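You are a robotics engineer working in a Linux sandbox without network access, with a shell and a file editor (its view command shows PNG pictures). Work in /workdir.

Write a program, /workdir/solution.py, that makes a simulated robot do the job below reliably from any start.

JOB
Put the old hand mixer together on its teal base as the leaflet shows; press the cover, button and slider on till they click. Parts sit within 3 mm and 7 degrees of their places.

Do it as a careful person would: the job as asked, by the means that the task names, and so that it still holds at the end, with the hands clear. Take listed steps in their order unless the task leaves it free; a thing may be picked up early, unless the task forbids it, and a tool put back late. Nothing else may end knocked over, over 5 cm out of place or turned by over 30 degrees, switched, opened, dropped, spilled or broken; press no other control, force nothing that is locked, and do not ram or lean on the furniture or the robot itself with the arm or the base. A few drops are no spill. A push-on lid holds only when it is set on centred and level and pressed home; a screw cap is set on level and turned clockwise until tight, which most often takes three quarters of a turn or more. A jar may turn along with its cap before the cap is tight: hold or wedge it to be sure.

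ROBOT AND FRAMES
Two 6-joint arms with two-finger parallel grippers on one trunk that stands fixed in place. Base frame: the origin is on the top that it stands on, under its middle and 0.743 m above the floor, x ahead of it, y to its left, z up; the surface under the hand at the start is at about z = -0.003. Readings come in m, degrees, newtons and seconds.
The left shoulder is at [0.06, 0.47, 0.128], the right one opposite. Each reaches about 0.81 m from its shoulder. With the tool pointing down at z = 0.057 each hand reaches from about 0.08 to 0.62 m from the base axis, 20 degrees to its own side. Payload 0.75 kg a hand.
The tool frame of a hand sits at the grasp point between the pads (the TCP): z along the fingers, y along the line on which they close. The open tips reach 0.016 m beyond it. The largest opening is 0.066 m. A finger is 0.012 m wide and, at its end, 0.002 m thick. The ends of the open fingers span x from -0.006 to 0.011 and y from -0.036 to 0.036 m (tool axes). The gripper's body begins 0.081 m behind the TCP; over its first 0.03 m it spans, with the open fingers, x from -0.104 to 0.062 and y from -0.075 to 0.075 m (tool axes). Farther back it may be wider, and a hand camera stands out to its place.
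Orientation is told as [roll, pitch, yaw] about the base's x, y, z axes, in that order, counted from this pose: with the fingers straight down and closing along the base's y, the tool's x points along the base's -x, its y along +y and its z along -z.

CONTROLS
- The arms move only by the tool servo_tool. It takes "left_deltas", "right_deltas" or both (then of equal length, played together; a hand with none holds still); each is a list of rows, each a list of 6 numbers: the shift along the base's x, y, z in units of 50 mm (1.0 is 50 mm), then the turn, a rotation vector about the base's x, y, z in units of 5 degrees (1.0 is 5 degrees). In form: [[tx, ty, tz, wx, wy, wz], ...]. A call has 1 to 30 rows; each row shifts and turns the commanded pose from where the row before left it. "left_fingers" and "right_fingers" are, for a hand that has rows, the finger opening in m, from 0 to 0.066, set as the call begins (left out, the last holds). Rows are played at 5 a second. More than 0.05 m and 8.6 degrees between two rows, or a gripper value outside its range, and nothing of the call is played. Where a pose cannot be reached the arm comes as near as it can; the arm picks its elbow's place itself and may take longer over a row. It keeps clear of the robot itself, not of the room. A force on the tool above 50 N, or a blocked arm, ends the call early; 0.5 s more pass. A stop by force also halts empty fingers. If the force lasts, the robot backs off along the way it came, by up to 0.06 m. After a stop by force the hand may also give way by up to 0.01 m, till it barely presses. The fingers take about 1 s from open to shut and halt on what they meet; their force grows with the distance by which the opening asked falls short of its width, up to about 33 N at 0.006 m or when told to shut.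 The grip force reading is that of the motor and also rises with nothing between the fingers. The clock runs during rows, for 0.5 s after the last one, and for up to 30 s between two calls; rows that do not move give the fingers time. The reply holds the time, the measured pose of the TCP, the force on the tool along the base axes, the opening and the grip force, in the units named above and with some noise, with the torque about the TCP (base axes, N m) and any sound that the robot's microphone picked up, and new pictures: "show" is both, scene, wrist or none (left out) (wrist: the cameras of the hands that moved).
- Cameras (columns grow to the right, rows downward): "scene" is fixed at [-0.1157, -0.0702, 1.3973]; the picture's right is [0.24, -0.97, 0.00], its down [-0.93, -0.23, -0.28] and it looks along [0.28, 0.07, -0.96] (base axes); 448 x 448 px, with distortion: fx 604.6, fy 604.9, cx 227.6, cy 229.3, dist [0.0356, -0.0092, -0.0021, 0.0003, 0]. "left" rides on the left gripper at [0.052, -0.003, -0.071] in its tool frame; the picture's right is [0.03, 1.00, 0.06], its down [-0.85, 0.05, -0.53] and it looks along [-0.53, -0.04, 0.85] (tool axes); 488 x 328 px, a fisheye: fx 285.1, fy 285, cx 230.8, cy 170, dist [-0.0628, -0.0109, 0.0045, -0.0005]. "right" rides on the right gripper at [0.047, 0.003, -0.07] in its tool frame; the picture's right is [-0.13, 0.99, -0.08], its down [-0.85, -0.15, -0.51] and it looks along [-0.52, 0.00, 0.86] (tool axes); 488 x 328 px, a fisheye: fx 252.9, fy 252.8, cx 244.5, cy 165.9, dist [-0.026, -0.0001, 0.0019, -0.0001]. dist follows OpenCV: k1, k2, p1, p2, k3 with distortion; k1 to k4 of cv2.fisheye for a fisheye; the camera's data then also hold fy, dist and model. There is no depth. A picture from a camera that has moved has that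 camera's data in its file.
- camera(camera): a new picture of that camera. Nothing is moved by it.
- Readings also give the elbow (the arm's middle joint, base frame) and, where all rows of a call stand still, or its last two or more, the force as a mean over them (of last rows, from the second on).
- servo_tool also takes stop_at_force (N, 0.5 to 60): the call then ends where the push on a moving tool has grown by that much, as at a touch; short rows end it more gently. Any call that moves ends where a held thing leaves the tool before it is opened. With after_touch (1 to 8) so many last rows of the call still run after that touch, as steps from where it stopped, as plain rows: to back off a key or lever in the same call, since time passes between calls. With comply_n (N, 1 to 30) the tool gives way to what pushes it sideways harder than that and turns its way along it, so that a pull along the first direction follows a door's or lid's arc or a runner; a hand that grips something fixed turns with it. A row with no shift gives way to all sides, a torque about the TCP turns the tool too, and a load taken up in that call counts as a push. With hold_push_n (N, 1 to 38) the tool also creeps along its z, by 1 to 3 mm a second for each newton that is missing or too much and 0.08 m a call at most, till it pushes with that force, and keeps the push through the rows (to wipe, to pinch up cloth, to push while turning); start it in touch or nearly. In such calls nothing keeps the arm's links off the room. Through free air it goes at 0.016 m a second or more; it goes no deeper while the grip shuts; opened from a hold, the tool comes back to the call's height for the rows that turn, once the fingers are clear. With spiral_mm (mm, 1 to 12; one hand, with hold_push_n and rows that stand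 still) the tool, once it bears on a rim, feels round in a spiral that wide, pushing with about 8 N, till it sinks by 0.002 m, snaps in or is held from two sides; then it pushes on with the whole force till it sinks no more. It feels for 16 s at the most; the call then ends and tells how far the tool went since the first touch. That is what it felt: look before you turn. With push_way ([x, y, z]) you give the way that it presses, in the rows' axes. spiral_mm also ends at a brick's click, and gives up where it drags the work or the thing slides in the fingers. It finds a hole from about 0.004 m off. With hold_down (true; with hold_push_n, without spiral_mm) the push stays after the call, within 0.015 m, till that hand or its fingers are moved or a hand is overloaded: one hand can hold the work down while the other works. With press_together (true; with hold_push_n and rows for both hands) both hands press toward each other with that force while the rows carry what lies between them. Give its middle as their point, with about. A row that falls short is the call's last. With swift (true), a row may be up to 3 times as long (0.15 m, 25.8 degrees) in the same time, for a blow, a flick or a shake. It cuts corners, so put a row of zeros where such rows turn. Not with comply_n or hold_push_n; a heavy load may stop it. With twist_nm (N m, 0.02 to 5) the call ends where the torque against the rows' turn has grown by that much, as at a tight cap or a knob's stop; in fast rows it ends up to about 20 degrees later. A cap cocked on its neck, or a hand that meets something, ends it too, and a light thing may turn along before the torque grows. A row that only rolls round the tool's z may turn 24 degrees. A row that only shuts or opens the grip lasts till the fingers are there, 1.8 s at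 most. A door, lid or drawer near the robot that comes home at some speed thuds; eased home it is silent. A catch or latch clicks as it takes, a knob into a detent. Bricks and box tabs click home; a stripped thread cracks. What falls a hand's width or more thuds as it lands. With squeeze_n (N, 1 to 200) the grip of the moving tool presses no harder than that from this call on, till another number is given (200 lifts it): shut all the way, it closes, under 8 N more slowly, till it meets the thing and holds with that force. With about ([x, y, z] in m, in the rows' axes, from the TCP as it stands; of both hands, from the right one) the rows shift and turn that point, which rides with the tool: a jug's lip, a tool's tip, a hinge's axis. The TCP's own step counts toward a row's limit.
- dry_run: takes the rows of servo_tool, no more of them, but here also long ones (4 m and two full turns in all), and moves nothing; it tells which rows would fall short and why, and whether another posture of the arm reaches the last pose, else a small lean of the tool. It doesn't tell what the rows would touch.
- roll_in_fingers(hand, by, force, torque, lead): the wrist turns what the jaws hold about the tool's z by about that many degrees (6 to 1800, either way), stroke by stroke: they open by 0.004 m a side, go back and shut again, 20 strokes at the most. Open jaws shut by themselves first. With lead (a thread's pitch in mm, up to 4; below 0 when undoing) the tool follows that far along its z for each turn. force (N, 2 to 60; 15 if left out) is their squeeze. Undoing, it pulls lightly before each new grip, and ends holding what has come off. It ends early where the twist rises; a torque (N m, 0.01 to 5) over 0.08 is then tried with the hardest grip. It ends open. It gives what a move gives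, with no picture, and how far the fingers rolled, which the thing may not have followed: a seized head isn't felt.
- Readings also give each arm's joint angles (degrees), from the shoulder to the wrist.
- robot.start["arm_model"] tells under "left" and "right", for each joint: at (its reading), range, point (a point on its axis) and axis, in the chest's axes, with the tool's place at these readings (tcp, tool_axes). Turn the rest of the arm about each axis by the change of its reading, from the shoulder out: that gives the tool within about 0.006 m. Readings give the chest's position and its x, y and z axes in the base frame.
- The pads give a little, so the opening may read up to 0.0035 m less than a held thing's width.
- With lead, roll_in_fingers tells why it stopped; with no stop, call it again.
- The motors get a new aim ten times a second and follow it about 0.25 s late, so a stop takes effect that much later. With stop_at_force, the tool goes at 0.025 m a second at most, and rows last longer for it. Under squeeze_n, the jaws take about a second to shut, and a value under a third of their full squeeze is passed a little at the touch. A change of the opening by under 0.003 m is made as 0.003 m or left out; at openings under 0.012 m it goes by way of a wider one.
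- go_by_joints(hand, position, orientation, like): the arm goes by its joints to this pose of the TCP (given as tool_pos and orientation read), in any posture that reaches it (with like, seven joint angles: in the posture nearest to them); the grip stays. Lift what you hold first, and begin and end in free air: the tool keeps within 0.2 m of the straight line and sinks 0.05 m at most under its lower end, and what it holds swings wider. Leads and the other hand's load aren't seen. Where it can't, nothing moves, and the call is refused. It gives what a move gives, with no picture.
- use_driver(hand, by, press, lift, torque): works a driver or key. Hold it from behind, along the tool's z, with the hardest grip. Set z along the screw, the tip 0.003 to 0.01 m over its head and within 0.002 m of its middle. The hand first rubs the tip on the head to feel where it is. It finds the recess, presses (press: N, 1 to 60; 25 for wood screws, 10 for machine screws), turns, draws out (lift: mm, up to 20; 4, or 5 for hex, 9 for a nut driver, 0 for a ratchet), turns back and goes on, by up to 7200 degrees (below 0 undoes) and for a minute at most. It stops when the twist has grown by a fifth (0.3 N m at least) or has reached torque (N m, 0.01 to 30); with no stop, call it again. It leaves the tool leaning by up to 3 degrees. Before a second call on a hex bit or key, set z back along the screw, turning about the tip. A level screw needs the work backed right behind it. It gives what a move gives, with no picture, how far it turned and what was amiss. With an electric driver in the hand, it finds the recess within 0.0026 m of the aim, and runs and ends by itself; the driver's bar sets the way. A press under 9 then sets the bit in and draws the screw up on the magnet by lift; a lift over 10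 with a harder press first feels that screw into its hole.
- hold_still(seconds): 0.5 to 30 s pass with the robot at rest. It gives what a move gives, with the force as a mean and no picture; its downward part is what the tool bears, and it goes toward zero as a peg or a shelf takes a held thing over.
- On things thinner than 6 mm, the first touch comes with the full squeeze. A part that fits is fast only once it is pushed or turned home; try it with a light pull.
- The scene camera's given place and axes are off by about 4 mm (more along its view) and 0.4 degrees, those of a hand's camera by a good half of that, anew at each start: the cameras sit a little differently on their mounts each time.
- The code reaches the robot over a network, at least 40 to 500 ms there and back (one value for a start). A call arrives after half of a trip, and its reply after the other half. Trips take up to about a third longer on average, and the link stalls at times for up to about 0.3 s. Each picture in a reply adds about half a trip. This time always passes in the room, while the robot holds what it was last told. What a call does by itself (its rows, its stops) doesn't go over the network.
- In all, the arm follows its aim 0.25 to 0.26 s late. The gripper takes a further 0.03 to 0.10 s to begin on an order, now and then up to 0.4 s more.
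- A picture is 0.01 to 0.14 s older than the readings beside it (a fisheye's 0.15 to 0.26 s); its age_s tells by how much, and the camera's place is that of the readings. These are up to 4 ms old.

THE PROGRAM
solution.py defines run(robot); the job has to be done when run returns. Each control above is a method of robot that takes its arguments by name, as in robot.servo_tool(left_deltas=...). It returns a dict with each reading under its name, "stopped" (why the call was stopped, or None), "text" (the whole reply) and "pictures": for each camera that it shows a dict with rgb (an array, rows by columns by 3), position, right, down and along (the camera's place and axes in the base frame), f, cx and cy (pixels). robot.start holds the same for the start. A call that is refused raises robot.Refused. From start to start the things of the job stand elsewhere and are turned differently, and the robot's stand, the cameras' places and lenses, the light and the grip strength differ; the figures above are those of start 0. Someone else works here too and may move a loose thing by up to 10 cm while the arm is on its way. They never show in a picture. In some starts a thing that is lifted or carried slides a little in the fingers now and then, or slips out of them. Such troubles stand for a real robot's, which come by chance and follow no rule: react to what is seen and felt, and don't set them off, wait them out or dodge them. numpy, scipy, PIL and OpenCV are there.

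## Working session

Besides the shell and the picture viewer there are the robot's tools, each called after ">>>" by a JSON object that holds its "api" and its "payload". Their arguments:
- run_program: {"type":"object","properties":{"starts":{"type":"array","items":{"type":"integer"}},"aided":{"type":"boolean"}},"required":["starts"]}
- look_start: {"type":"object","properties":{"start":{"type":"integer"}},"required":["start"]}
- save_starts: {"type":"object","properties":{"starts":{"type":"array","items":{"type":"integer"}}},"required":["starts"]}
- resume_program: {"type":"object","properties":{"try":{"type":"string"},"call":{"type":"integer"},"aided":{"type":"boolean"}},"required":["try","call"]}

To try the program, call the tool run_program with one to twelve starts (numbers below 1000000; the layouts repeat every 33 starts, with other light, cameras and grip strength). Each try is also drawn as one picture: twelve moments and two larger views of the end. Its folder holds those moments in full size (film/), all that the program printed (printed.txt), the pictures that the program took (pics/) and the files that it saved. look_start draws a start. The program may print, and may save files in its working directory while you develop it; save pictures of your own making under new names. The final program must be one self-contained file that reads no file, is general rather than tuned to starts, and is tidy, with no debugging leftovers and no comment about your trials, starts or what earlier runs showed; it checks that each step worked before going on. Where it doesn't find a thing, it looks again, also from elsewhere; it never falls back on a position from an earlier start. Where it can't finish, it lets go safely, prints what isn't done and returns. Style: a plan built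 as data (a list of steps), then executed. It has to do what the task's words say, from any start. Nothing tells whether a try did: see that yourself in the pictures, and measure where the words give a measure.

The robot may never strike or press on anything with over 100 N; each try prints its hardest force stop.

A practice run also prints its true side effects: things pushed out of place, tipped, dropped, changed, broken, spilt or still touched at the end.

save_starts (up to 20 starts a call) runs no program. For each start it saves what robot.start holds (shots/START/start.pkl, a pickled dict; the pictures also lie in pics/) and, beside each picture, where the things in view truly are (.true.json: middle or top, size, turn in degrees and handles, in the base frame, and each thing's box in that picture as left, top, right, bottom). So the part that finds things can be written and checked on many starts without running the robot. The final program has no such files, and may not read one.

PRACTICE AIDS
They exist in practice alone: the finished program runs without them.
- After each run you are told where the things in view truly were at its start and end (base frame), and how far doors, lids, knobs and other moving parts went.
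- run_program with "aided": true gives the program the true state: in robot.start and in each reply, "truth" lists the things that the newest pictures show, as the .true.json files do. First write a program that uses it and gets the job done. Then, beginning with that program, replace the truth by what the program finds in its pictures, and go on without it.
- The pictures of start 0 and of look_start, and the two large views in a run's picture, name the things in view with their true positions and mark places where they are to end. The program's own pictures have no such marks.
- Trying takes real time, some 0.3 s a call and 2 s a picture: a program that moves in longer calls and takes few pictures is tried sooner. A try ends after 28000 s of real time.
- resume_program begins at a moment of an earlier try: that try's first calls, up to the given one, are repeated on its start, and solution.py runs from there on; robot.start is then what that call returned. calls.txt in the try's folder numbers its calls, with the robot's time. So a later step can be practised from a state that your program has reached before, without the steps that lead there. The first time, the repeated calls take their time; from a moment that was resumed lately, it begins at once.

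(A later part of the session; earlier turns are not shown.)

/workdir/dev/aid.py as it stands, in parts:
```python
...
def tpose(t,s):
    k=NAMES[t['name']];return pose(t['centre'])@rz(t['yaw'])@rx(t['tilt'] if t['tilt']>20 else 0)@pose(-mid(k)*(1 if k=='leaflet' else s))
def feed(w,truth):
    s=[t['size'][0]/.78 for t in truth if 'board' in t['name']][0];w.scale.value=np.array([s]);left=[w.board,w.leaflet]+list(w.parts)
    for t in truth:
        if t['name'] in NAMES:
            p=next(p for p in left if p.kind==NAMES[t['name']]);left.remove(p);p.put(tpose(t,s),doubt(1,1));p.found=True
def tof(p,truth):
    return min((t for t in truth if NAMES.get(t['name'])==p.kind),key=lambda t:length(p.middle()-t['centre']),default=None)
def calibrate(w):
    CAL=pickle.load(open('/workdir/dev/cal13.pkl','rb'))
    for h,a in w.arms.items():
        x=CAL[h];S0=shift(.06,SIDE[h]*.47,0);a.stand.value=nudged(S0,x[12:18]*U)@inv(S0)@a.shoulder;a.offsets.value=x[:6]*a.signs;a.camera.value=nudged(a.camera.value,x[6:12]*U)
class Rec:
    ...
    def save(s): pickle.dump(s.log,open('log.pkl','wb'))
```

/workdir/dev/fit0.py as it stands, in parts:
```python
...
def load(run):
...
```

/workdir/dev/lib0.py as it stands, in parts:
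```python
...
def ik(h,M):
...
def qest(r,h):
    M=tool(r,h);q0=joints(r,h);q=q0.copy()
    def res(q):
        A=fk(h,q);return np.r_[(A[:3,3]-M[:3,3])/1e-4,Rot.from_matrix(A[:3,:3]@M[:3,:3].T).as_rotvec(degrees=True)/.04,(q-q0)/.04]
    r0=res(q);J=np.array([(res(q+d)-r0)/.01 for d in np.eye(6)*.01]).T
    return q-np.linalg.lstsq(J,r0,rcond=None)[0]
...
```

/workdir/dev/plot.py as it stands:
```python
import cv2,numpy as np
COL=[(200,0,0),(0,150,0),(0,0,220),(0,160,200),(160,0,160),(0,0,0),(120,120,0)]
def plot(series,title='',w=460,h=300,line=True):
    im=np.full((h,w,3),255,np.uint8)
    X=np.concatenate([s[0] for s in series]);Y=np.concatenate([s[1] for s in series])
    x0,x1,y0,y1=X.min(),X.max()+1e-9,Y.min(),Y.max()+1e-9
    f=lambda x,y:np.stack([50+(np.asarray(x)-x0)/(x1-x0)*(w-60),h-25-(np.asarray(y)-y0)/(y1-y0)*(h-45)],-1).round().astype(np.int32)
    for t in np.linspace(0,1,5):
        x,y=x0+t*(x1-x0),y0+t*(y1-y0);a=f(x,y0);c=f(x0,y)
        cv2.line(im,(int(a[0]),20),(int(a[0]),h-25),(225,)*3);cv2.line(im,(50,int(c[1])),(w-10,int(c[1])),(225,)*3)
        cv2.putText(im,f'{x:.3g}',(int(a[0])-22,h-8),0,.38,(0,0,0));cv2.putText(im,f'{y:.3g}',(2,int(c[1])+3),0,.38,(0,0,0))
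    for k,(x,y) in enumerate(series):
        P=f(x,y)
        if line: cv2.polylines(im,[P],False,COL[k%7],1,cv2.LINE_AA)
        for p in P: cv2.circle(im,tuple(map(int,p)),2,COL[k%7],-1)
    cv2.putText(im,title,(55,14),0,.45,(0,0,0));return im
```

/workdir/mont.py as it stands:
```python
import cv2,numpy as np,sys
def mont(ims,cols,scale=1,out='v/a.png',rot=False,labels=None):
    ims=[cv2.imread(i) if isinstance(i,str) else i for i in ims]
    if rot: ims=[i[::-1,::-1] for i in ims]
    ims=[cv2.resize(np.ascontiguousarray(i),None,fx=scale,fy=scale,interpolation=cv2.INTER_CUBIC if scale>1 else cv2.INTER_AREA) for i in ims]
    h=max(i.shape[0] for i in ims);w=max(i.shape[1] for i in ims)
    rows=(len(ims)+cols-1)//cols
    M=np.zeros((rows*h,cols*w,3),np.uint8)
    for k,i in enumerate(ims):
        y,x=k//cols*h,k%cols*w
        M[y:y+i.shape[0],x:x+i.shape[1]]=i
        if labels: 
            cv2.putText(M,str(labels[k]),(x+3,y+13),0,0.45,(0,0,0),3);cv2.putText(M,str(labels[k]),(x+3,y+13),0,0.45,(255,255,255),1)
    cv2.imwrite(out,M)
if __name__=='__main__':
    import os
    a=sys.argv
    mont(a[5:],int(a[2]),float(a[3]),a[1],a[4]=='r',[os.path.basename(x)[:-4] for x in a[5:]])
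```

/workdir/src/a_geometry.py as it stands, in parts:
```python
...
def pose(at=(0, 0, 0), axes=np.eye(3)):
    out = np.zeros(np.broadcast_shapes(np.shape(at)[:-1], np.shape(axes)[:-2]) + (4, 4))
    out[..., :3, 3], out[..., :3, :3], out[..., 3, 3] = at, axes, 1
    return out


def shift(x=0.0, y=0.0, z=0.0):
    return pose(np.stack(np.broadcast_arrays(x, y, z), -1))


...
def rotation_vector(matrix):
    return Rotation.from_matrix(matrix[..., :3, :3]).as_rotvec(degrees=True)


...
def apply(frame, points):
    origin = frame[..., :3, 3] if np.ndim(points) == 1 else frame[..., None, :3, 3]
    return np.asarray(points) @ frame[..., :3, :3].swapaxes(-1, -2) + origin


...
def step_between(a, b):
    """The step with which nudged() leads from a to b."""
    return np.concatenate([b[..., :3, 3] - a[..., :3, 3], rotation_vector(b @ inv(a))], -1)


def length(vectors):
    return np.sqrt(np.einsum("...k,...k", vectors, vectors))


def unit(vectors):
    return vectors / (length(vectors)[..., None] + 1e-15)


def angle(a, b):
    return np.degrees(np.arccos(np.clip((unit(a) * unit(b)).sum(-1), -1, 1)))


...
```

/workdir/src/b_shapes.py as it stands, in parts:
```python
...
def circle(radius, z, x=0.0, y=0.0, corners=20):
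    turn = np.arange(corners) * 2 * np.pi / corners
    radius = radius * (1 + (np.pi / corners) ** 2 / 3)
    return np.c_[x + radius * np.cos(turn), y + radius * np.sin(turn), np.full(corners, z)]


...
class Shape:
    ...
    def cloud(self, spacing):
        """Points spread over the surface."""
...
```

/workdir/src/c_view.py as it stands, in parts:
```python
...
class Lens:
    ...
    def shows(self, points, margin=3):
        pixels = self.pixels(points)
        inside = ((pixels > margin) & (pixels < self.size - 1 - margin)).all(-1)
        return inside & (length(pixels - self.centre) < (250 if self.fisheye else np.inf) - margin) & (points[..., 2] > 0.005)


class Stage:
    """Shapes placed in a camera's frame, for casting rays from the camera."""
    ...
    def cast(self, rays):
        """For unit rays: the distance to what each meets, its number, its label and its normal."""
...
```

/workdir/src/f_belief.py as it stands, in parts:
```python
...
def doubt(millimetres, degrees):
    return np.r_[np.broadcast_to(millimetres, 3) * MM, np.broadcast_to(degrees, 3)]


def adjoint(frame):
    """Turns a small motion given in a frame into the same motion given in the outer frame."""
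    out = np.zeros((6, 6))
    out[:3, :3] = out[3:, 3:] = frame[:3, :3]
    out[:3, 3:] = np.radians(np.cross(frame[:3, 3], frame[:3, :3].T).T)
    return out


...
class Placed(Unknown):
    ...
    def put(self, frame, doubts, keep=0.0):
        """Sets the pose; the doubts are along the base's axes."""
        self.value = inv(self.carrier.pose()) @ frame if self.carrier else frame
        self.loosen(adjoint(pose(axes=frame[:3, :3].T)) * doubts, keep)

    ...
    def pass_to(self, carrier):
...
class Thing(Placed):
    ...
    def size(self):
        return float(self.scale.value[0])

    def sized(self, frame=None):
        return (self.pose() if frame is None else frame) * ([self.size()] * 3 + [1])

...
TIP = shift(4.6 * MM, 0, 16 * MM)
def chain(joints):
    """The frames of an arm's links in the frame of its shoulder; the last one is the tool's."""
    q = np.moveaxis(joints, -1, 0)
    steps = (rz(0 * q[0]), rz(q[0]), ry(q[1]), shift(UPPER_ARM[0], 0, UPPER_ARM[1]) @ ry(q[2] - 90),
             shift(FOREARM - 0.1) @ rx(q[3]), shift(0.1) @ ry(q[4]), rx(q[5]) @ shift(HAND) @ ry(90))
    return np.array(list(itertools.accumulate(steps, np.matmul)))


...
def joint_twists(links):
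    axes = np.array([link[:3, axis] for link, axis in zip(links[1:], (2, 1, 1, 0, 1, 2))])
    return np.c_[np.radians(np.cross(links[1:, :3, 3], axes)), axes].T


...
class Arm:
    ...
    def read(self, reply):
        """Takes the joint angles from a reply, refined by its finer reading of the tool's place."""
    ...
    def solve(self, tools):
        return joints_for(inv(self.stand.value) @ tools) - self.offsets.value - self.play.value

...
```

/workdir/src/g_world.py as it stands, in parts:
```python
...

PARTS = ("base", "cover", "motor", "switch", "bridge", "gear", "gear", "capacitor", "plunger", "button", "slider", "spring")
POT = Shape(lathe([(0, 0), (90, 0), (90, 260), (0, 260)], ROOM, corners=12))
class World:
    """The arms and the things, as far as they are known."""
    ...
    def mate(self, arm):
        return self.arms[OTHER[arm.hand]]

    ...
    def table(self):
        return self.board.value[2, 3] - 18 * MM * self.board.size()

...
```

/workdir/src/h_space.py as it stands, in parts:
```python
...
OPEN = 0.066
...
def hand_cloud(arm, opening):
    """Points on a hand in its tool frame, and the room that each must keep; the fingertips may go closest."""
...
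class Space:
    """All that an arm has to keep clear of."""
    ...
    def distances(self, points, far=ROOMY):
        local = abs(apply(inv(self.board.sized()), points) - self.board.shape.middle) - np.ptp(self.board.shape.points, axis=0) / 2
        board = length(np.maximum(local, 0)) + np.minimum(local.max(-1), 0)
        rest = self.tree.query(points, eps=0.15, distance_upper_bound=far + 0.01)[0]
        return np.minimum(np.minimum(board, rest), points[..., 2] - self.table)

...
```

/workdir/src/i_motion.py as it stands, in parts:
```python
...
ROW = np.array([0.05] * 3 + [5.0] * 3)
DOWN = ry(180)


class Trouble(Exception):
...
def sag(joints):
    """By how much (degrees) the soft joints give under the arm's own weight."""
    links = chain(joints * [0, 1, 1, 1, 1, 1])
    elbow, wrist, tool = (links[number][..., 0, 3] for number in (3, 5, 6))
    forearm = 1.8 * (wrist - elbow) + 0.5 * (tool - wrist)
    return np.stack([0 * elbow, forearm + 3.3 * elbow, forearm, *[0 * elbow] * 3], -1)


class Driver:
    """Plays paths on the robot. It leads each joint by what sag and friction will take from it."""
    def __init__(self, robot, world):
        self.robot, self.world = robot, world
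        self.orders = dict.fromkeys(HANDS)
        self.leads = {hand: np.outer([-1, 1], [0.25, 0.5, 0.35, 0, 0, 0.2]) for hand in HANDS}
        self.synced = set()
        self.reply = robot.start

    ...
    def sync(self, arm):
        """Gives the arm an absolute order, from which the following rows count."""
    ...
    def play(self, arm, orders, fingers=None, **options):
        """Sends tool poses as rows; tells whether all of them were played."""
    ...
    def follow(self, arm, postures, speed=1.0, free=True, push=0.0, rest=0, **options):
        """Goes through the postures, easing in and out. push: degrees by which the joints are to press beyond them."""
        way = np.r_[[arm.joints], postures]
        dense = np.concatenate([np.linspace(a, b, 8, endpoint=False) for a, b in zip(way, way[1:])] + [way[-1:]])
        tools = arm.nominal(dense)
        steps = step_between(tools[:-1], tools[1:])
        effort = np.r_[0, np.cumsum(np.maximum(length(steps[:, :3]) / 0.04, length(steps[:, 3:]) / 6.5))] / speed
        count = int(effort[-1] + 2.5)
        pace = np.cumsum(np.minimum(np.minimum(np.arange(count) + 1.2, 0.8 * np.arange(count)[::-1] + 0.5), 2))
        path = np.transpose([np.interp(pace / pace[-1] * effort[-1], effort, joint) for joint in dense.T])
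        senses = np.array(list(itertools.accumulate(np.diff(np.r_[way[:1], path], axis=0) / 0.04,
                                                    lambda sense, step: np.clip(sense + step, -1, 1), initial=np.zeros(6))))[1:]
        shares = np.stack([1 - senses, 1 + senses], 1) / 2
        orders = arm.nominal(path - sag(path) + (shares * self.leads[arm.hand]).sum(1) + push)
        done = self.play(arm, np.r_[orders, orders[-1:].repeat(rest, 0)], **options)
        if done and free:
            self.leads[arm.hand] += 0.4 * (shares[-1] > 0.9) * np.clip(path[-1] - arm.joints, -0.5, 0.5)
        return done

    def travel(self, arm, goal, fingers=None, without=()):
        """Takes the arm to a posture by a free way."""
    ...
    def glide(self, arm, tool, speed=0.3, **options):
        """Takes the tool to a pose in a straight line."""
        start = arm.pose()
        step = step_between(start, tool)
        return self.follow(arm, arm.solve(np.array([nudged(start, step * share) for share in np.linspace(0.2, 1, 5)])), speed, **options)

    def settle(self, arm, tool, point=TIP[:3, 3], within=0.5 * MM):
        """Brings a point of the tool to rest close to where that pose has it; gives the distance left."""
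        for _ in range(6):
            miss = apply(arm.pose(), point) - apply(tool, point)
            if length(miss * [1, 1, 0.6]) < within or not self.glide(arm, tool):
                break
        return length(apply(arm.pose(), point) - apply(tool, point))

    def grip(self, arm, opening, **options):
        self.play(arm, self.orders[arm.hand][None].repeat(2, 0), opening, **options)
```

```bash
cd /workdir/dev && cat > t10.py <<'E'
from aid import *
from plot import plot
from mont import mont
ims=[]
for s in(13,9):
    D=pickle.load(open(f'../runs/012_start{s}/data.pkl','rb'))
    k=np.array([d[0] for d in D]);c=np.array([d[1] for d in D]);q=np.array([d[2] for d in D]);t=np.array([d[3] for d in D])
    tau=np.array([(adjoint(pose(-chain(d[2])[-1,:3,3]))@joint_twists(chain(d[2]))*np.array([57.3]*3+[1]*3)[:,None]).T@np.r_[d[4]['left_force'],d[4]['left_torque']] for d in D])
    lag=c-q+sag(q)
    if s==13:
      with np.printoptions(precision=2):
        for i in range(7,42): print(k[i],lag[i],'err',q[i]-t[i],'dq',(q[i]-q[i-1]).clip(-9,9),'tau',tau[i])
E
python3 t10.py
```

```text
0 [ 0.43 -0.62  0.33 -0.48 -0.25 -0.18] err [-0.13  0.23  0.02  0.44  0.09 -0.02] dq [ 9. -9.  9. -9. -9. -9.] tau [ 0.53 -0.11 -1.52  0.06 -0.99  0.09]
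1 [ 0.46  0.86  0.17 -0.48 -0.05  0.53] err [-0.1  -0.05  0.17  0.27 -0.14 -0.2 ] dq [ 0.03  0.77  2.66 -1.   -3.52  1.4 ] tau [-0.6  -0.74 -0.7  -0.34 -0.06 -0.03]
2 [ 0.48  0.68 -0.69 -0.39  0.17  0.61] err [-0.08  0.15  0.08  0.07  0.16 -0.2 ] dq [ 0.02  0.2  -0.09 -0.19  0.3   0.  ] tau [-0.24  0.5   1.46  0.17  0.77 -0.  ]
2 [ 0.3  -0.63 -0.27 -0.22 -0.36  0.19] err [ 0.13  0.15 -0.38 -0.13  0.22  0.3 ] dq [ 0.22 -0.   -0.46 -0.2   0.06  0.5 ] tau [-0.13  0.69  0.55  0.03  0.17 -0.03]
2 [-0.34 -0.59  0.29 -0.05 -0.09 -0.39] err [ 0.09  0.05 -0.02  0.06 -0.13  0.2 ] dq [-0.05 -0.1   0.36  0.19 -0.36 -0.1 ] tau [ 0.24 -0.11 -1.38 -0.1  -0.96  0.04]
3 [-0.07  0.59  0.34 -0.44  0.02  0.5 ] err [-0.22  0.18 -0.06  0.15 -0.19 -0.13] dq [-0.31  0.36  0.43 -0.1  -0.7   0.  ] tau [ 0.36 -0.66 -0.74 -0.08 -0.18 -0.06]
4 [-0.08  0.61  0.3  -0.44  0.05  0.5 ] err [-0.21  0.16 -0.02  0.14 -0.22 -0.13] dq [ 0.01 -0.01  0.04 -0.01 -0.03  0.  ] tau [ 0.1  -0.61 -0.2  -0.12  0.14 -0.1 ]
0 [-0.32 -0.5   0.36  0.28  0.02 -0.02] err [ 0.12 -0.06 -0.06 -0.3   0.24  0.44] dq [-9. -9.  9.  9.  9.  9.] tau [ 0.13 -0.09 -0.91  0.04 -0.61 -0.06]
1 [-0.23  0.18  0.47  0.23 -0.21 -0.51] err [-0.02  0.52 -0.14 -0.13  0.11  0.24] dq [-0.13  1.89  2.88  0.17 -4.4  -0.2 ] tau [ 0.32 -0.21 -0.36  0.33  0.01  0.06]
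2 [ 0.22 -0.12  0.23 -0.03 -0.09 -0.01] err [-0.   -0.42  0.16  0.19 -0.05 -0.36] dq [ 0.01 -0.94  0.3   0.31 -0.16 -0.6 ] tau [-0.09 -0.13 -1.19 -0.04 -0.6   0.03]
2 [ 0.09  0.29 -0.49 -0.25  0.12  0.4 ] err [ 0.    0.2  -0.01 -0.11  0.05 -0.16] dq [ 0.01  0.63 -0.17 -0.29  0.1   0.2 ] tau [-0.01  0.37  1.19 -0.01  0.4  -0.05]
2 [ 0.01 -0.59  0.01 -0.04 -0.25  0.26] err [ 0.04  0.22 -0.02  0.12  0.13  0.04] dq [ 0.03  0.02 -0.01  0.23  0.08  0.2 ] tau [ 0.04  0.3  -0.22 -0.   -0.31 -0.01]
3 [-0.01  0.18  0.46 -0.3  -0.31 -0.07] err [-0.19  0.23 -0.14 -0.01  0.13 -0.16] dq [-0.23  0.32  0.45 -0.13 -0.87 -0.2 ] tau [ 0.05 -0.29 -0.51  0.12 -0.07  0.06]
4 [-0.01  0.17  0.46 -0.3  -0.3  -0.07] err [-0.19  0.25 -0.14 -0.01  0.12 -0.16] dq [ 0.    0.01  0.01  0.   -0.01  0.  ] tau [-0.   -0.5  -0.6   0.13  0.09  0.08]
0 [ 0.27  0.19 -0.47  0.18  0.09 -0.65] err [ 0.1   0.13 -0.02 -0.15  0.05  0.49] dq [ 9.    2.04 -9.    0.93  9.   -9.  ] tau [-0.08  0.38  1.4  -0.07  0.47  0.04]
1 [-0.26  0.44  0.04  0.26  0.17 -0.52] err [ 0.1  -0.18  0.34 -0.16 -0.4   0.17] dq [-0.    0.68  3.44 -0.   -4.52 -0.4 ] tau [-0.07 -0.2  -0.37  0.03  0.01  0.04]
2 [-0.19  0.11 -0.62  0.13  0.33 -0.39] err [-0.01  0.23  0.14  0.03 -0.21 -0.03] dq [-0.11  0.41 -0.2   0.19  0.19 -0.2 ] tau [0.09 0.14 0.42 0.13 0.23 0.07]
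2 [ 0.19 -0.55 -0.64 -0.02  0.32  0.26] err [-0.05  0.09  0.11 -0.2  -0.11 -0.03] dq [-0.04 -0.14 -0.03 -0.23  0.1   0.  ] tau [-0.08  0.44  0.42 -0.12 -0.16 -0.04]
2 [ 0.34 -0.41 -0.55  0.12  0.2   0.27] err [-0.01 -0.08 -0.03  0.03  0.05 -0.03] dq [ 0.04 -0.17 -0.13  0.23  0.16  0.  ] tau [-0.04  0.35  0.33 -0.09 -0.11 -0.01]
3 [ 0.13  0.35  0.27 -0.05 -0.    0.03] err [-0.01 -0.1  -0.03 -0.18 -0.06  0.08] dq [-0.01  0.21  0.59 -0.2  -0.94  0.1 ] tau [ 0.06 -0.17 -0.27  0.01  0.04 -0.06]
4 [ 0.13  0.35  0.27 -0.05 -0.    0.03] err [-0.01 -0.1  -0.03 -0.18 -0.06  0.08] dq [0. 0. 0. 0. 0. 0.] tau [ 0.1  -0.37 -0.6   0.07 -0.04 -0.05]
0 [-0.25  0.39  0.14  0.09 -0.36 -0.5 ] err [ 0.05 -0.1  -0.71 -0.39  0.6   0.09] dq [-9.    9.   -9.   -1.31  5.11 -9.  ] tau [0.31 0.61 1.73 0.23 1.09 0.06]
1 [-0.26  0.67  0.51  0.23 -0.19 -0.54] err [ 0.04 -0.35 -0.25 -0.1   0.15  0.09] dq [-0.01  0.49  3.13  0.3  -3.86  0.  ] tau [ 0.35 -1.   -0.82  0.11 -0.15  0.05]
2 [-0.28  0.81  0.11  0.27  0.08 -0.58] err [ 0.04 -0.35  0.24 -0.1  -0.18  0.09] dq [-0.   -0.    0.49 -0.   -0.33  0.  ] tau [ 0.09 -0.88 -0.79  0.02 -0.16  0.05]
2 [-0.29  0.57 -0.2   0.31 -0.28 -0.61] err [ 0.04  0.04 -0.17 -0.1   0.32  0.09] dq [ 0.    0.39 -0.41  0.    0.5   0.  ] tau [0.14 0.53 1.77 0.03 1.11 0.08]
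2 [-0.26 -0.52  0.45  0.13 -0.32 -0.45] err [-0.01  0.06 -0.2   0.12  0.29 -0.11] dq [-0.05  0.02 -0.03  0.22 -0.03 -0.2 ] tau [ 0.02 -0.03 -1.09  0.02 -0.93  0.06]
3 [ 0.14  0.62  0.69  0.03 -0.43  0.12] err [-0.03 -0.03 -0.35 -0.18  0.29  0.19] dq [-0.02  0.09  0.34 -0.31 -0.67  0.3 ] tau [-0.34 -0.56 -0.4  -0.16  0.   -0.05]
4 [ 0.14  0.62  0.69  0.03 -0.43  0.12] err [-0.03 -0.03 -0.35 -0.18  0.29  0.19] dq [0. 0. 0. 0. 0. 0.] tau [-0.33 -0.63 -0.65 -0.17 -0.2  -0.08]
0 [ 0.29 -0.77  0.46 -0.26  0.15 -0.59] err [ 0.05  0.29  0.02  0.18 -0.24  0.07] dq [ 3.73 -9.    9.   -9.    9.   -9.  ] tau [ 0.17  0.24 -1.31 -0.2  -1.15  0.05]
1 [-0.31  0.68  0.27 -0.23  0.02  0.22] err [ 0.05 -0.08  0.2   0.08 -0.28  0.02] dq [ 0.    0.59  2.72 -0.09 -3.18  1.5 ] tau [ 0.28 -0.15 -0.2   0.06  0.02 -0.06]
2 [-0.34  0.69 -0.5  -0.07  0.19 -0.38] err [ 0.06 -0.06  0.2  -0.11 -0.19  0.02] dq [ 0.01  0.02  0.   -0.19  0.09  0.  ] tau [-0.    0.06  1.04  0.34  0.66  0.05]
2 [-0.33  0.49 -0.36  0.09  0.1  -0.18] err [ 0.02  0.17 -0.03  0.11 -0.03 -0.18] dq [-0.04  0.22 -0.23  0.22  0.17 -0.2 ] tau [-0.18  0.07  1.4   0.26  0.91  0.08]
2 [-0.13 -0.53  0.27 -0.23  0.05  0.31] err [-0.03 -0.07 -0.02  0.09 -0.   -0.08] dq [-0.05 -0.23  0.   -0.03  0.02  0.1 ] tau [ 0.33  0.3  -1.05 -0.07 -0.96 -0.06]
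3 [ 0.24  0.61  0.25 -0.2   0.09  0.15] err [ 0.01 -0.02  0.14  0.03 -0.23  0.11] dq [ 0.05  0.27  0.64 -0.07 -0.86  0.5 ] tau [-0.2  -0.34 -0.   -0.13  0.23 -0.04]
4 [ 0.24  0.6   0.25 -0.2   0.09  0.15] err [ 0.01 -0.01  0.14  0.03 -0.24  0.11] dq [-0.    0.01  0.    0.   -0.    0.  ] tau [-0.17 -0.35 -0.06 -0.15  0.15 -0.02]
```

```bash
cd /workdir/dev && cat plot.py && cat > t11.py <<'E'
from lib0 import *
from plot import plot
import sys;sys.path.insert(0,'..')
from mont import mont
L=pickle.load(open('../runs/009_start9/log.pkl','rb'));ims=[]
for mode in('d0.5','d2','gbj'):
    X=np.array([np.r_[ik('left',c['left']),qest(r,'left')] for tag,k,r,c in L if tag==mode])
    ims.append(plot([X[16:,6+j]-X[16,j] for j in range(6)]+[X[16:,0]-X[16,0]],mode,480,330))
for mode in('d0.5','d2','gbj'):
    X=np.array([np.r_[ik('left',c['left']),qest(r,'left')] for tag,k,r,c in L if tag==mode])
    ims.append(plot([X[:16,j]-X[:16,6+j] for j in (3,4)],mode,480,330))
mont(ims,3,1,'../v/a.png')
E
python3 t11.py
```

```text
import cv2,numpy as np
COL=[(200,0,0),(0,150,0),(0,0,220),(0,160,200),(160,0,160),(0,0,0),(120,120,0)]
def plot(series,title='',w=460,h=300,line=True):
    im=np.full((h,w,3),255,np.uint8)
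    X=np.concatenate([s[0] for s in series]);Y=np.concatenate([s[1] for s in series])
    x0,x1,y0,y1=X.min(),X.max()+1e-9,Y.min(),Y.max()+1e-9
    f=lambda x,y:np.stack([50+(np.asarray(x)-x0)/(x1-x0)*(w-60),h-25-(np.asarray(y)-y0)/(y1-y0)*(h-45)],-1).round().astype(np.int32)
    for t in np.linspace(0,1,5):
        x,y=x0+t*(x1-x0),y0+t*(y1-y0);a=f(x,y0);c=f(x0,y)
        cv2.line(im,(int(a[0]),20),(int(a[0]),h-25),(225,)*3);cv2.line(im,(50,int(c[1])),(w-10,int(c[1])),(225,)*3)
        cv2.putText(im,f'{x:.3g}',(int(a[0])-22,h-8),0,.38,(0,0,0));cv2.putText(im,f'{y:.3g}',(2,int(c[1])+3),0,.38,(0,0,0))
    for k,(x,y) in enumerate(series):
        P=f(x,y)
        if line: cv2.polylines(im,[P],False,COL[k%7],1,cv2.LINE_AA)
        for p in P: cv2.circle(im,tuple(map(int,p)),2,COL[k%7],-1)
    cv2.putText(im,title,(55,14),0,.45,(0,0,0));return imTraceback (most recent call last):
  File "/workdir/dev/t11.py", line 8, in <module>
    ims.append(plot([X[16:,6+j]-X[16,j] for j in range(6)]+[X[16:,0]-X[16,0]],mode,480,330))
               ~~~~^^^^^^^^^^^^^^^^^^^^^^^^^^^^^^^^^^^^^^^^^^^^^^^^^^^^^^^^^^^^^^^^^^^^^^^^
  File "/workdir/dev/plot.py", line 5, in plot
    X=np.concatenate([s[0] for s in series]);Y=np.concatenate([s[1] for s in series])
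ValueError: zero-dimensional arrays cannot be concatenated
```

View /workdir/v/a.png

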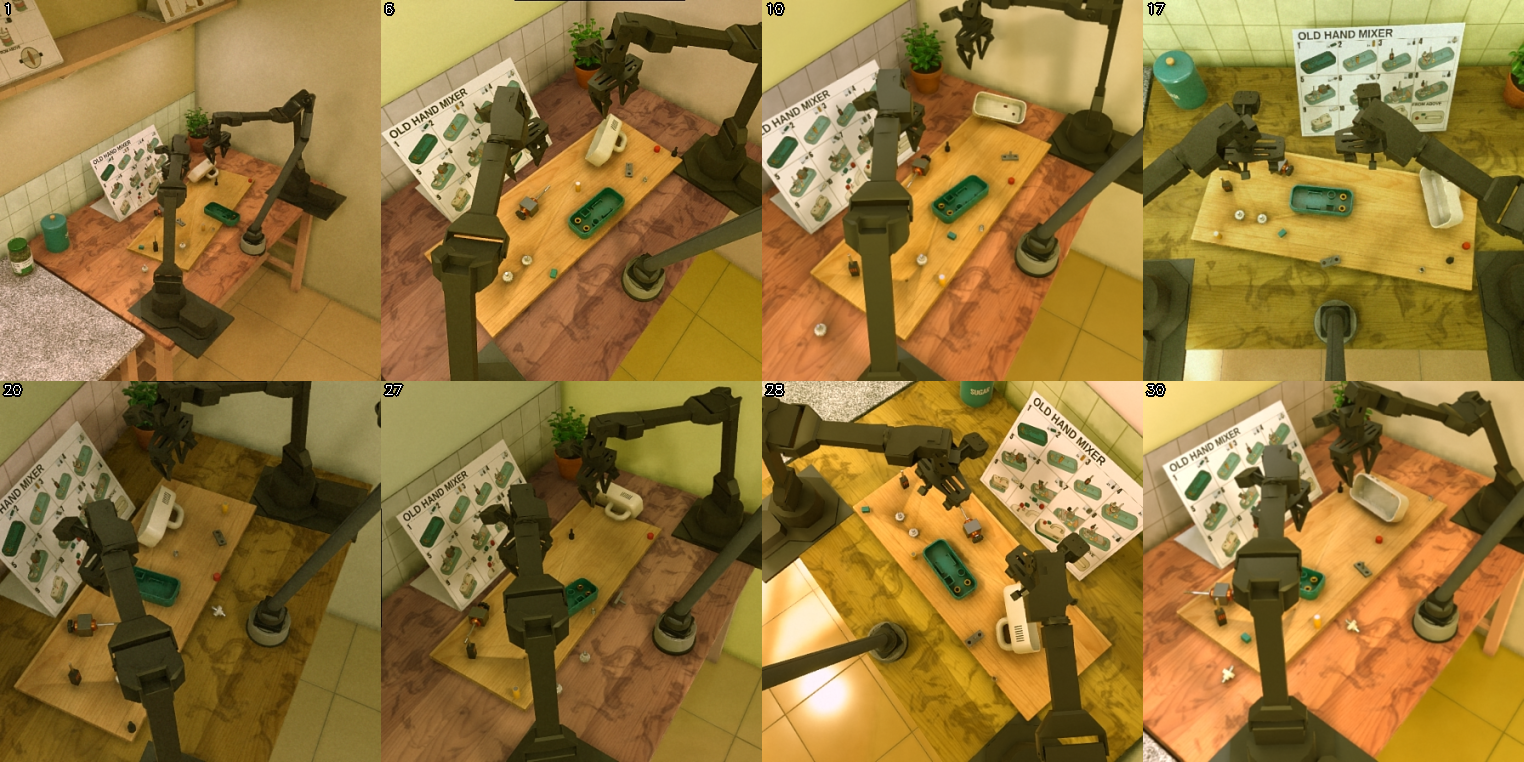

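```bash
cd /workdir/dev && sed -i 's/^    im=np.full/    series=[s if isinstance(s,tuple) else (np.arange(len(s)),s) for s in series];im=np.full/' plot.py && python3 t11.py
```

```text
(no output)
```

View /workdir/v/a.png

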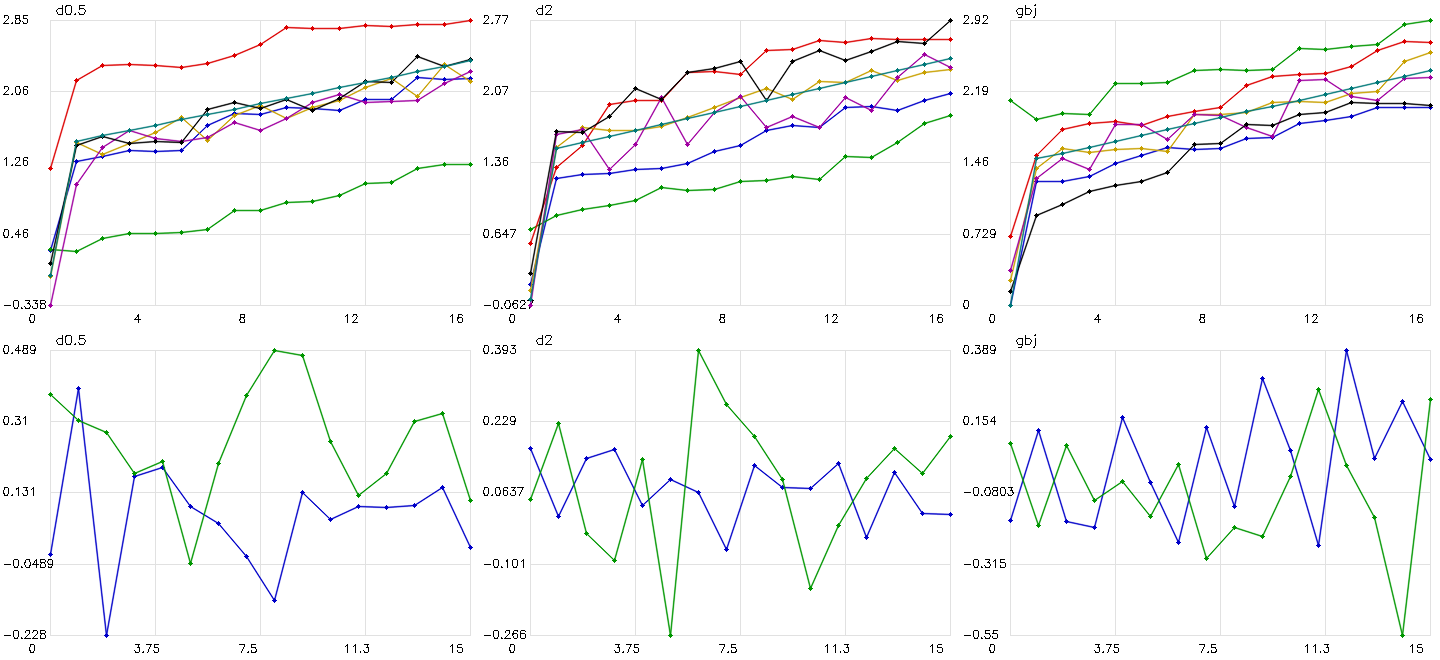

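```bash
cd /workdir/src && python3 - <<'E'
s=open('i_motion.py').read()
s=s.replace("self.leads[arm.hand] += 0.4 * (shares[-1] > 0.9) * np.clip(path[-1] - arm.joints, -0.5, 0.5)","self.leads[arm.hand] += LEARNING * (shares[-1] > 0.9) * np.clip(path[-1] - arm.joints, -0.4, 0.4)")
s=s.replace("DOWN = ry(180)\n","DOWN = ry(180)\nLEARNING = np.array([0.15, 0.2, 0.2, 0.03, 0.03, 0.15])\n").replace("[0.25, 0.5, 0.35, 0, 0, 0.2]","[0.3, 0.55, 0.4, 0, 0, 0.3]")
open('i_motion.py','w').write(s)
E
cat > j_choice.py <<'E'
from i_motion import *

# ---------------------------------------------------------------- choosing grasps and points of view

PAD = TIP @ shift(z=-3 * MM)
Grasp = namedtuple("Grasp", "frame width cost hold bearing pitch")


def cheapest(floors, extra, slack=0.15, most=150):
    """The index and the sum at which floors[index] + extra(index) is about least; extra is slow and never negative."""
    best, least = None, np.inf
    for count, index in enumerate(np.argsort(floors, kind="stable")):
        if floors[index] + slack >= least or count > (most if best is not None else 6 * most):
            break
        cost = floors[index] + extra(index)
        if cost < least:
            best, least = index, cost
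    return best, least


def strain(arm, joints):
    """The cost of postures near the arm's limits."""
    leeway = arm.leeway(joints)
    return np.where(leeway > 1, 1.5 * np.exp(-np.maximum(leeway, 0) / 7), np.inf)


def crowding(gap):
    return np.where(gap > 0, 2.5 * np.exp(-np.maximum(gap, 0) / (2.5 * MM)), np.inf)


def spread_for(width, spare=12 * MM):
    return min(width + spare, OPEN)


def grasps_of(world, thing):
    """All ways to hold a thing in which only the pads touch it; frames are the tool's, in the thing's frame."""
    grasps = []
    for number, hold in enumerate(thing.holds):
        width = hold.width * MM * thing.size()
        points = hand_cloud(world.arms["left"], spread_for(width, 5 * MM))[0]
        tree = cKDTree(thing.shape.cloud(1.5 * MM) * thing.size())
        for pitch in range(-180, 180, 10):
            frames = (pose(np.multiply(hold.at, MM * thing.size())) @ rz(np.subtract(hold.bearings, 90))
                      @ DOWN @ ry(pitch) @ inv(PAD))
            tried = frames[:1] if thing.turns is ROUND else frames
            clear = tree.query(apply(tried, points), distance_upper_bound=2 * MM)[0].min(-1) > 0.9 * MM
            grasps += [Grasp(frame, width, hold.cost, number, way, pitch)
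                       for frame, way, good in zip(frames, hold.bearings, np.broadcast_to(clear, len(frames))) if good]
    return grasps


class Access:
    """What each grasp costs an arm where the thing has a given pose: to come, to open and to lift."""

    def __init__(self, world, arm, thing, grasps, frame, spare):
        self.world, self.arm, self.thing, self.grasps, self.spare = world, arm, thing, grasps, spare
        tools = frame @ np.array([grasp.frame for grasp in grasps])
        self.joints = arm.solve(np.stack([tools, tools @ shift(z=-0.012), tools @ shift(z=-0.04), shift(z=0.04) @ tools], 1))
        self.lean = angle(tools[:, :3, 2], -UP)
        self.floors = strain(arm, self.joints).max(1) + np.where(self.lean < 95, (self.lean / 45) ** 2, np.inf)
        self.spaces, self.extras = {}, {}

    def extra(self, number):
        if number not in self.extras:
            width = self.grasps[number].width
            if width not in self.spaces:
                self.spaces[width] = Space(self.world, self.arm, spread_for(width, self.spare), [self.thing], other=False)
            space, joints = self.spaces[width], self.joints[number]
            gap = space.gap(joints[0], 0.01)
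            self.extras[number] = float(crowding(gap if gap <= 0 else min(gap, space.gap(joints[1:], 0.01).min())))
        return self.extras[number]


def viewpoint(world, arm, targets, watched, distances, lens_height=30, avoid=()):
    """A free posture from which the arm's camera sees the target points well, or None.
    watched: the things on which the points lie; avoid: directions from which they have been seen already."""
    dice = np.random.default_rng(len(avoid))
    count, middle = 2500, targets.mean(0)
    far, rise = dice.uniform(*distances, count), dice.uniform(10, 85, count)
    aside = dice.uniform([-14, -4], [14, 20], (count, 2))
    cameras = (pose(middle) @ rz(dice.uniform(0, 360, count)) @ ry(90 + rise) @ shift(z=-far)
               @ rz(dice.uniform(0, 360, count)) @ ry(aside[:, 0]) @ rx(-aside[:, 1]))
    joints = arm.solve(cameras @ inv(arm.camera.value))
    floors = (strain(arm, joints) + far / 0.04 + ((rise - lens_height) / 30) ** 2
              + length((joints - arm.joints) * [1, 1, 1, 0.5, 0.5, 0.3]) / 200)
    for direction in avoid:
        floors += 3 * np.exp(-(angle(cameras[:, :3, 3] - middle, direction) / 35) ** 2)
    space = Space(world, arm, OPEN)
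    rough = apply(cameras @ inv(arm.camera.value), space.hand[::40])
    floors[(rough[..., 2].min(1) < world.table() + 0.02)] = np.inf

    def extra(number):
        if space.distances(rough[number], 0.005).min() < 0.012 or space.gap(joints[number], 0.013) < 0.012:
            return np.inf
        eye = inv(cameras[number])
        spots = apply(eye, targets)
        placed = world.bodies({arm: (joints[number], OPEN)})
        depth = Stage([(shape, eye @ frame) for shape, frame in placed]).cast(unit(spots))[0]
        return 8 * np.mean((depth < length(spots) - watched) | ~arm.lens.shows(spots, 12))

    best = cheapest(floors, extra, slack=0.8, most=120)[0]
    return None if best is None else joints[best]
E
cat >> g_world.py <<'E'

    def bodies(self, postures={}):
        """All shapes with their frames; postures: other joints and openings than the arms have now."""
        return [*((thing.shape, thing.sized()) for thing in (self.board, self.leaflet, *self.parts) if thing.found),
                *(body for arm in self.arms.values() for body in arm.bodies(*postures.get(arm, ())))]
E
cat > ../solution.py <<'E'
import sys; sys.path.insert(0,'/workdir/dev')
from aid import *
from j_choice import *
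import traceback
SEATS=[('capacitor',(-26,-21,4),14),('switch',(-26,21,4),18),('gear',(-60,17.5,4),14),('gear',(-60,-17.5,4),14),('motor',(22,0,4),12),('bridge',(-60,0,35),11),('spring',(-60,0,43),24),('plunger',(-60,0,57),10),('cover',(0,0,26),20),('slider',(-26,21,82),10),('button',(-60,0,85),10)]
def run(robot):
    r=Rec(robot)
    try: go(r)
    except Exception: traceback.print_exc(file=sys.stdout)
    r.save();print('cpu',time.process_time())
def go(r):
    w=World(r.start);feed(w,r.start['truth']);calibrate(w);d=Driver(r,w);s=w.base.size()
    def upd(p):
        t=tof(p,d.reply['truth'])
        if t: p.put(tpose(t,s),doubt(1,1))
        return t
    def rel(p):
        t=upd(p);b=upd(w.base);return (inv(w.base.pose())@p.pose())[:3,3]/MM/s,t and((t['yaw']-b['yaw']+180)%360-180,t['tilt']),b['centre'],b['yaw']
    def pic(a): r.camera(camera=a.hand)
    def park(a): d.travel(a,a.solve(shift(.28,.36*a.side,.2)@DOWN))
    for kind,at,depth in SEATS:
        p=next(p for p in w.parts if p.kind==kind and not p.fitted);upd(p);r.tag=kind;t0=time.process_time()
        seat=w.base.pose()@pose(np.array(at)*MM*s);G=grasps_of(w,p);key={(g.hold,g.bearing,g.pitch):i for i,g in enumerate(G)};best=(np.inf,)
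        pairs=np.array([(i,key[k],t) for i,g in enumerate(G) for t in p.turns if (k:=(g.hold,(g.bearing+t)%360,g.pitch)) in key])
        for a in w.arms.values():
            A=Access(w,a,p,G,p.pose(),.012);B=Access(w,a,p,G,seat,.006)
            i,c=cheapest(A.floors[pairs[:,0]]+B.floors[pairs[:,1]]+np.array([g.cost for g in G])[pairs[:,0]],lambda i:A.extra(pairs[i,0])+B.extra(pairs[i,1]),most=2000)
            if c<best[0]: best=(c,a,G[pairs[i,0]],G[pairs[i,1]],pairs[i,2])
        c,a,g,g2,turn=best;o=w.mate(a);print('==',kind,a.hand,round(c,2),g[1:],g2.bearing,'cpu',round(time.process_time()-t0,1))
        park(o);d.travel(a,a.solve(p.pose()@g.frame@shift(z=-.04)),spread_for(g.width));pic(a)
        m=p.middle();upd(p)
        if length(m-p.middle())>.004: print('MOVED');d.travel(a,a.solve(p.pose()@g.frame@shift(z=-.04)))
        T=p.pose()@g.frame;d.glide(a,T@shift(z=-.002));d.settle(a,T,within=MM);d.grip(a,0);p.pass_to(a)
        d.glide(a,shift(z=.04)@T);m=p.middle();t=upd(p);print('open',a.opening,d.reply[a.hand+'_grasp_force'],'moved in hand',(p.middle()-m)/MM,t and t['tilt']);pic(a)
        if p.turns is ROUND: turn=min(range(360),key=lambda t:length(rotation_vector(rz(t)@inv(p.value)@inv(g2.frame))))
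        goal=lambda h:w.base.pose()@pose(np.array(at)*MM*s+UP*h*MM)@rz(turn)@inv(p.value)
        d.travel(a,a.solve(goal(depth+25)));d.glide(a,goal(depth+3))
        tg=apply(seat,circle(8,depth,corners=6)*MM);t0=time.process_time();q=viewpoint(w,o,tg,.02,(.12,.24))
        if q is not None:
            d.travel(o,q,OPEN);v=o.camera.pose()[:3,3]-tg.mean(0);print('view',q,round(length(v),3),round(90-angle(v,UP)),'cpu',round(time.process_time()-t0,1))
        upd(p);d.settle(a,goal(depth+3),p.value[:3,3]);pic(o);pic(a);print('hover',*rel(p))
        for tr in range(5):
            T=goal(depth-4);d.glide(a,T,.06,free=False);lag=step_between(T,a.pose())[:3]/MM;print(' try',lag,*rel(p))
            if lag[2]<2: break
            d.settle(a,goal(depth+2),p.value[:3,3])
        else:
            d.play(a,d.orders[a.hand][None].repeat(3,0),hold_push_n=8,spiral_mm=4);print(' spiral',*rel(p));d.synced.discard(a.hand);d.sync(a)
        T=goal(-1);d.glide(a,T,.1,free=False);print(' down',step_between(T,a.pose())[:3]/MM,*rel(p),d.reply[a.hand+'_force'])
        if kind in('cover','slider','button'):
            for k in(4,8,12,16,20):
                d.glide(a,shift(z=-k*MM)@T,.1,free=False,rest=3);print(' push',k,step_between(T,a.pose())[:3]/MM,*rel(p),d.reply[a.hand+'_force'])
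                if 'click' in d.reply['text']: break
            d.glide(a,a.pose(),free=False)
        d.grip(a,spread_for(g.width,.006));p.pass_to(None);p.fitted=True;d.glide(a,a.pose()@shift(z=-.04));print(' end',*rel(p));pic(o);pic(a)
E
```

```text
(no output)
```

>>> {"api": "run_program", "payload": {"starts": [13], "aided": true}}

```text
start 13: the program ran to its end; ended at 81 s after 37 calls; force stops 0; side effects: oldmixer switch is still touched; picture: runs/013_start13/film.png
truly, at the start (base frame, m): mixer base middle [0.258, -0.062, 0.032], turned 146.0 degrees; mixer motor middle [0.379, 0.156, 0.035], turned -55.0 degrees; capacitor middle [0.228, 0.353, 0.035], turned -60.0 degrees; switch block middle [0.308, 0.328, 0.061], turned -152.0 degrees; gear spindle middle [0.229, 0.177, 0.024], turned 89.0 degrees; gear spindle middle [0.226, 0.242, 0.024], turned -82.0 degrees; gear bridge middle [0.169, -0.272, 0.033], turned -144.0 degrees; eject spring middle [0.241, -0.258, 0.024], turned 75.0 degrees; eject plunger middle [0.334, -0.363, 0.036], turned -83.0 degrees; mixer cover middle [0.375, -0.229, 0.069], turned 80.0 degrees; eject button middle [0.453, -0.267, 0.025], turned 122.0 degrees; speed slider middle [0.347, 0.316, 0.024], turned 124.0 degrees; pine work board middle [0.304, -0.023, 0.008], turned -87.0 degrees; mixer leaflet middle [0.596, -0.036, 0.132], turned -90.0 degrees
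truly, at the end (base frame, m): mixer base middle [0.258, -0.062, 0.032], turned 146.0 degrees; mixer motor middle [0.379, 0.156, 0.035], turned -55.0 degrees; capacitor middle [0.292, -0.059, 0.039], turned -4.0 degrees; switch block middle [0.269, -0.094, 0.089], turned 146.0 degrees; gear spindle middle [0.229, 0.177, 0.024], turned 89.0 degrees; gear spindle middle [0.226, 0.242, 0.024], turned -82.0 degrees; gear bridge middle [0.169, -0.272, 0.033], turned -144.0 degrees; eject spring middle [0.241, -0.258, 0.024], turned 75.0 degrees; eject plunger middle [0.334, -0.363, 0.036], turned -83.0 degrees; mixer cover middle [0.375, -0.229, 0.069], turned 80.0 degrees; eject button middle [0.453, -0.267, 0.025], turned 122.0 degrees; speed slider middle [0.347, 0.316, 0.024], turned 124.0 degrees; pine work board middle [0.304, -0.023, 0.008], turned -87.0 degrees; mixer leaflet middle [0.596, -0.036, 0.132], turned -90.0 degrees; pot of basil middle [0.594, -0.528, 0.124], turned 110.0 degrees
== capacitor left 0.81 (0.015897435897435898, 0.0, 0, 330, -10) 180 cpu 0.4
open 0.0145 32.6 moved in hand [ 0.7 -0.1  0.5] 0
view [ 83.5  13.9 128.8 -94.   49.4 -42.3] 0.142 50 cpu 2.3
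hover [-26.4 -20.2  21.7] (-150.0, 1) [0.258, -0.062, 0.032] 146.0
 try [-0.1 -0.3  1.5] [-25.8 -21.1  15.6] (-150.0, 0) [0.258, -0.062, 0.032] 146.0
 down [0.9 0.  3. ] [-26.7 -21.6   6.6] (-150.0, 1) [0.258, -0.062, 0.032] 146.0 [-0.2, 0.1, 2.2]
 end [-26.7 -21.6   4.5] (-150.0, 0) [0.258, -0.062, 0.032] 146.0
== switch left 0.97 (0.019871794871794874, 0, 0, 180, -20) 180 cpu 0.1
open 0.0186 32.7 moved in hand [-0.5  0.4 -0.3] 0
Traceback (most recent call last):
  File "solution.py", line 8, in run
    try: go(r)
         ~~^^^
  File "solution.py", line 40, in go
    d.travel(o,q,OPEN);v=o.camera.pose()[:3,3]-tg.mean(0);print('view',q,round(length(v),3),round(90-angle(v,UP)),'cpu',round(time.process_time()-t0,1))
    ~~~~~~~~^^^^^^^^^^
  File "/workdir/src/i_motion.py", line 86, in travel
    raise Trouble(f"the {arm.hand} arm has no free way")
i_motion.Trouble: the right arm has no free way
cpu 6.378160213
```

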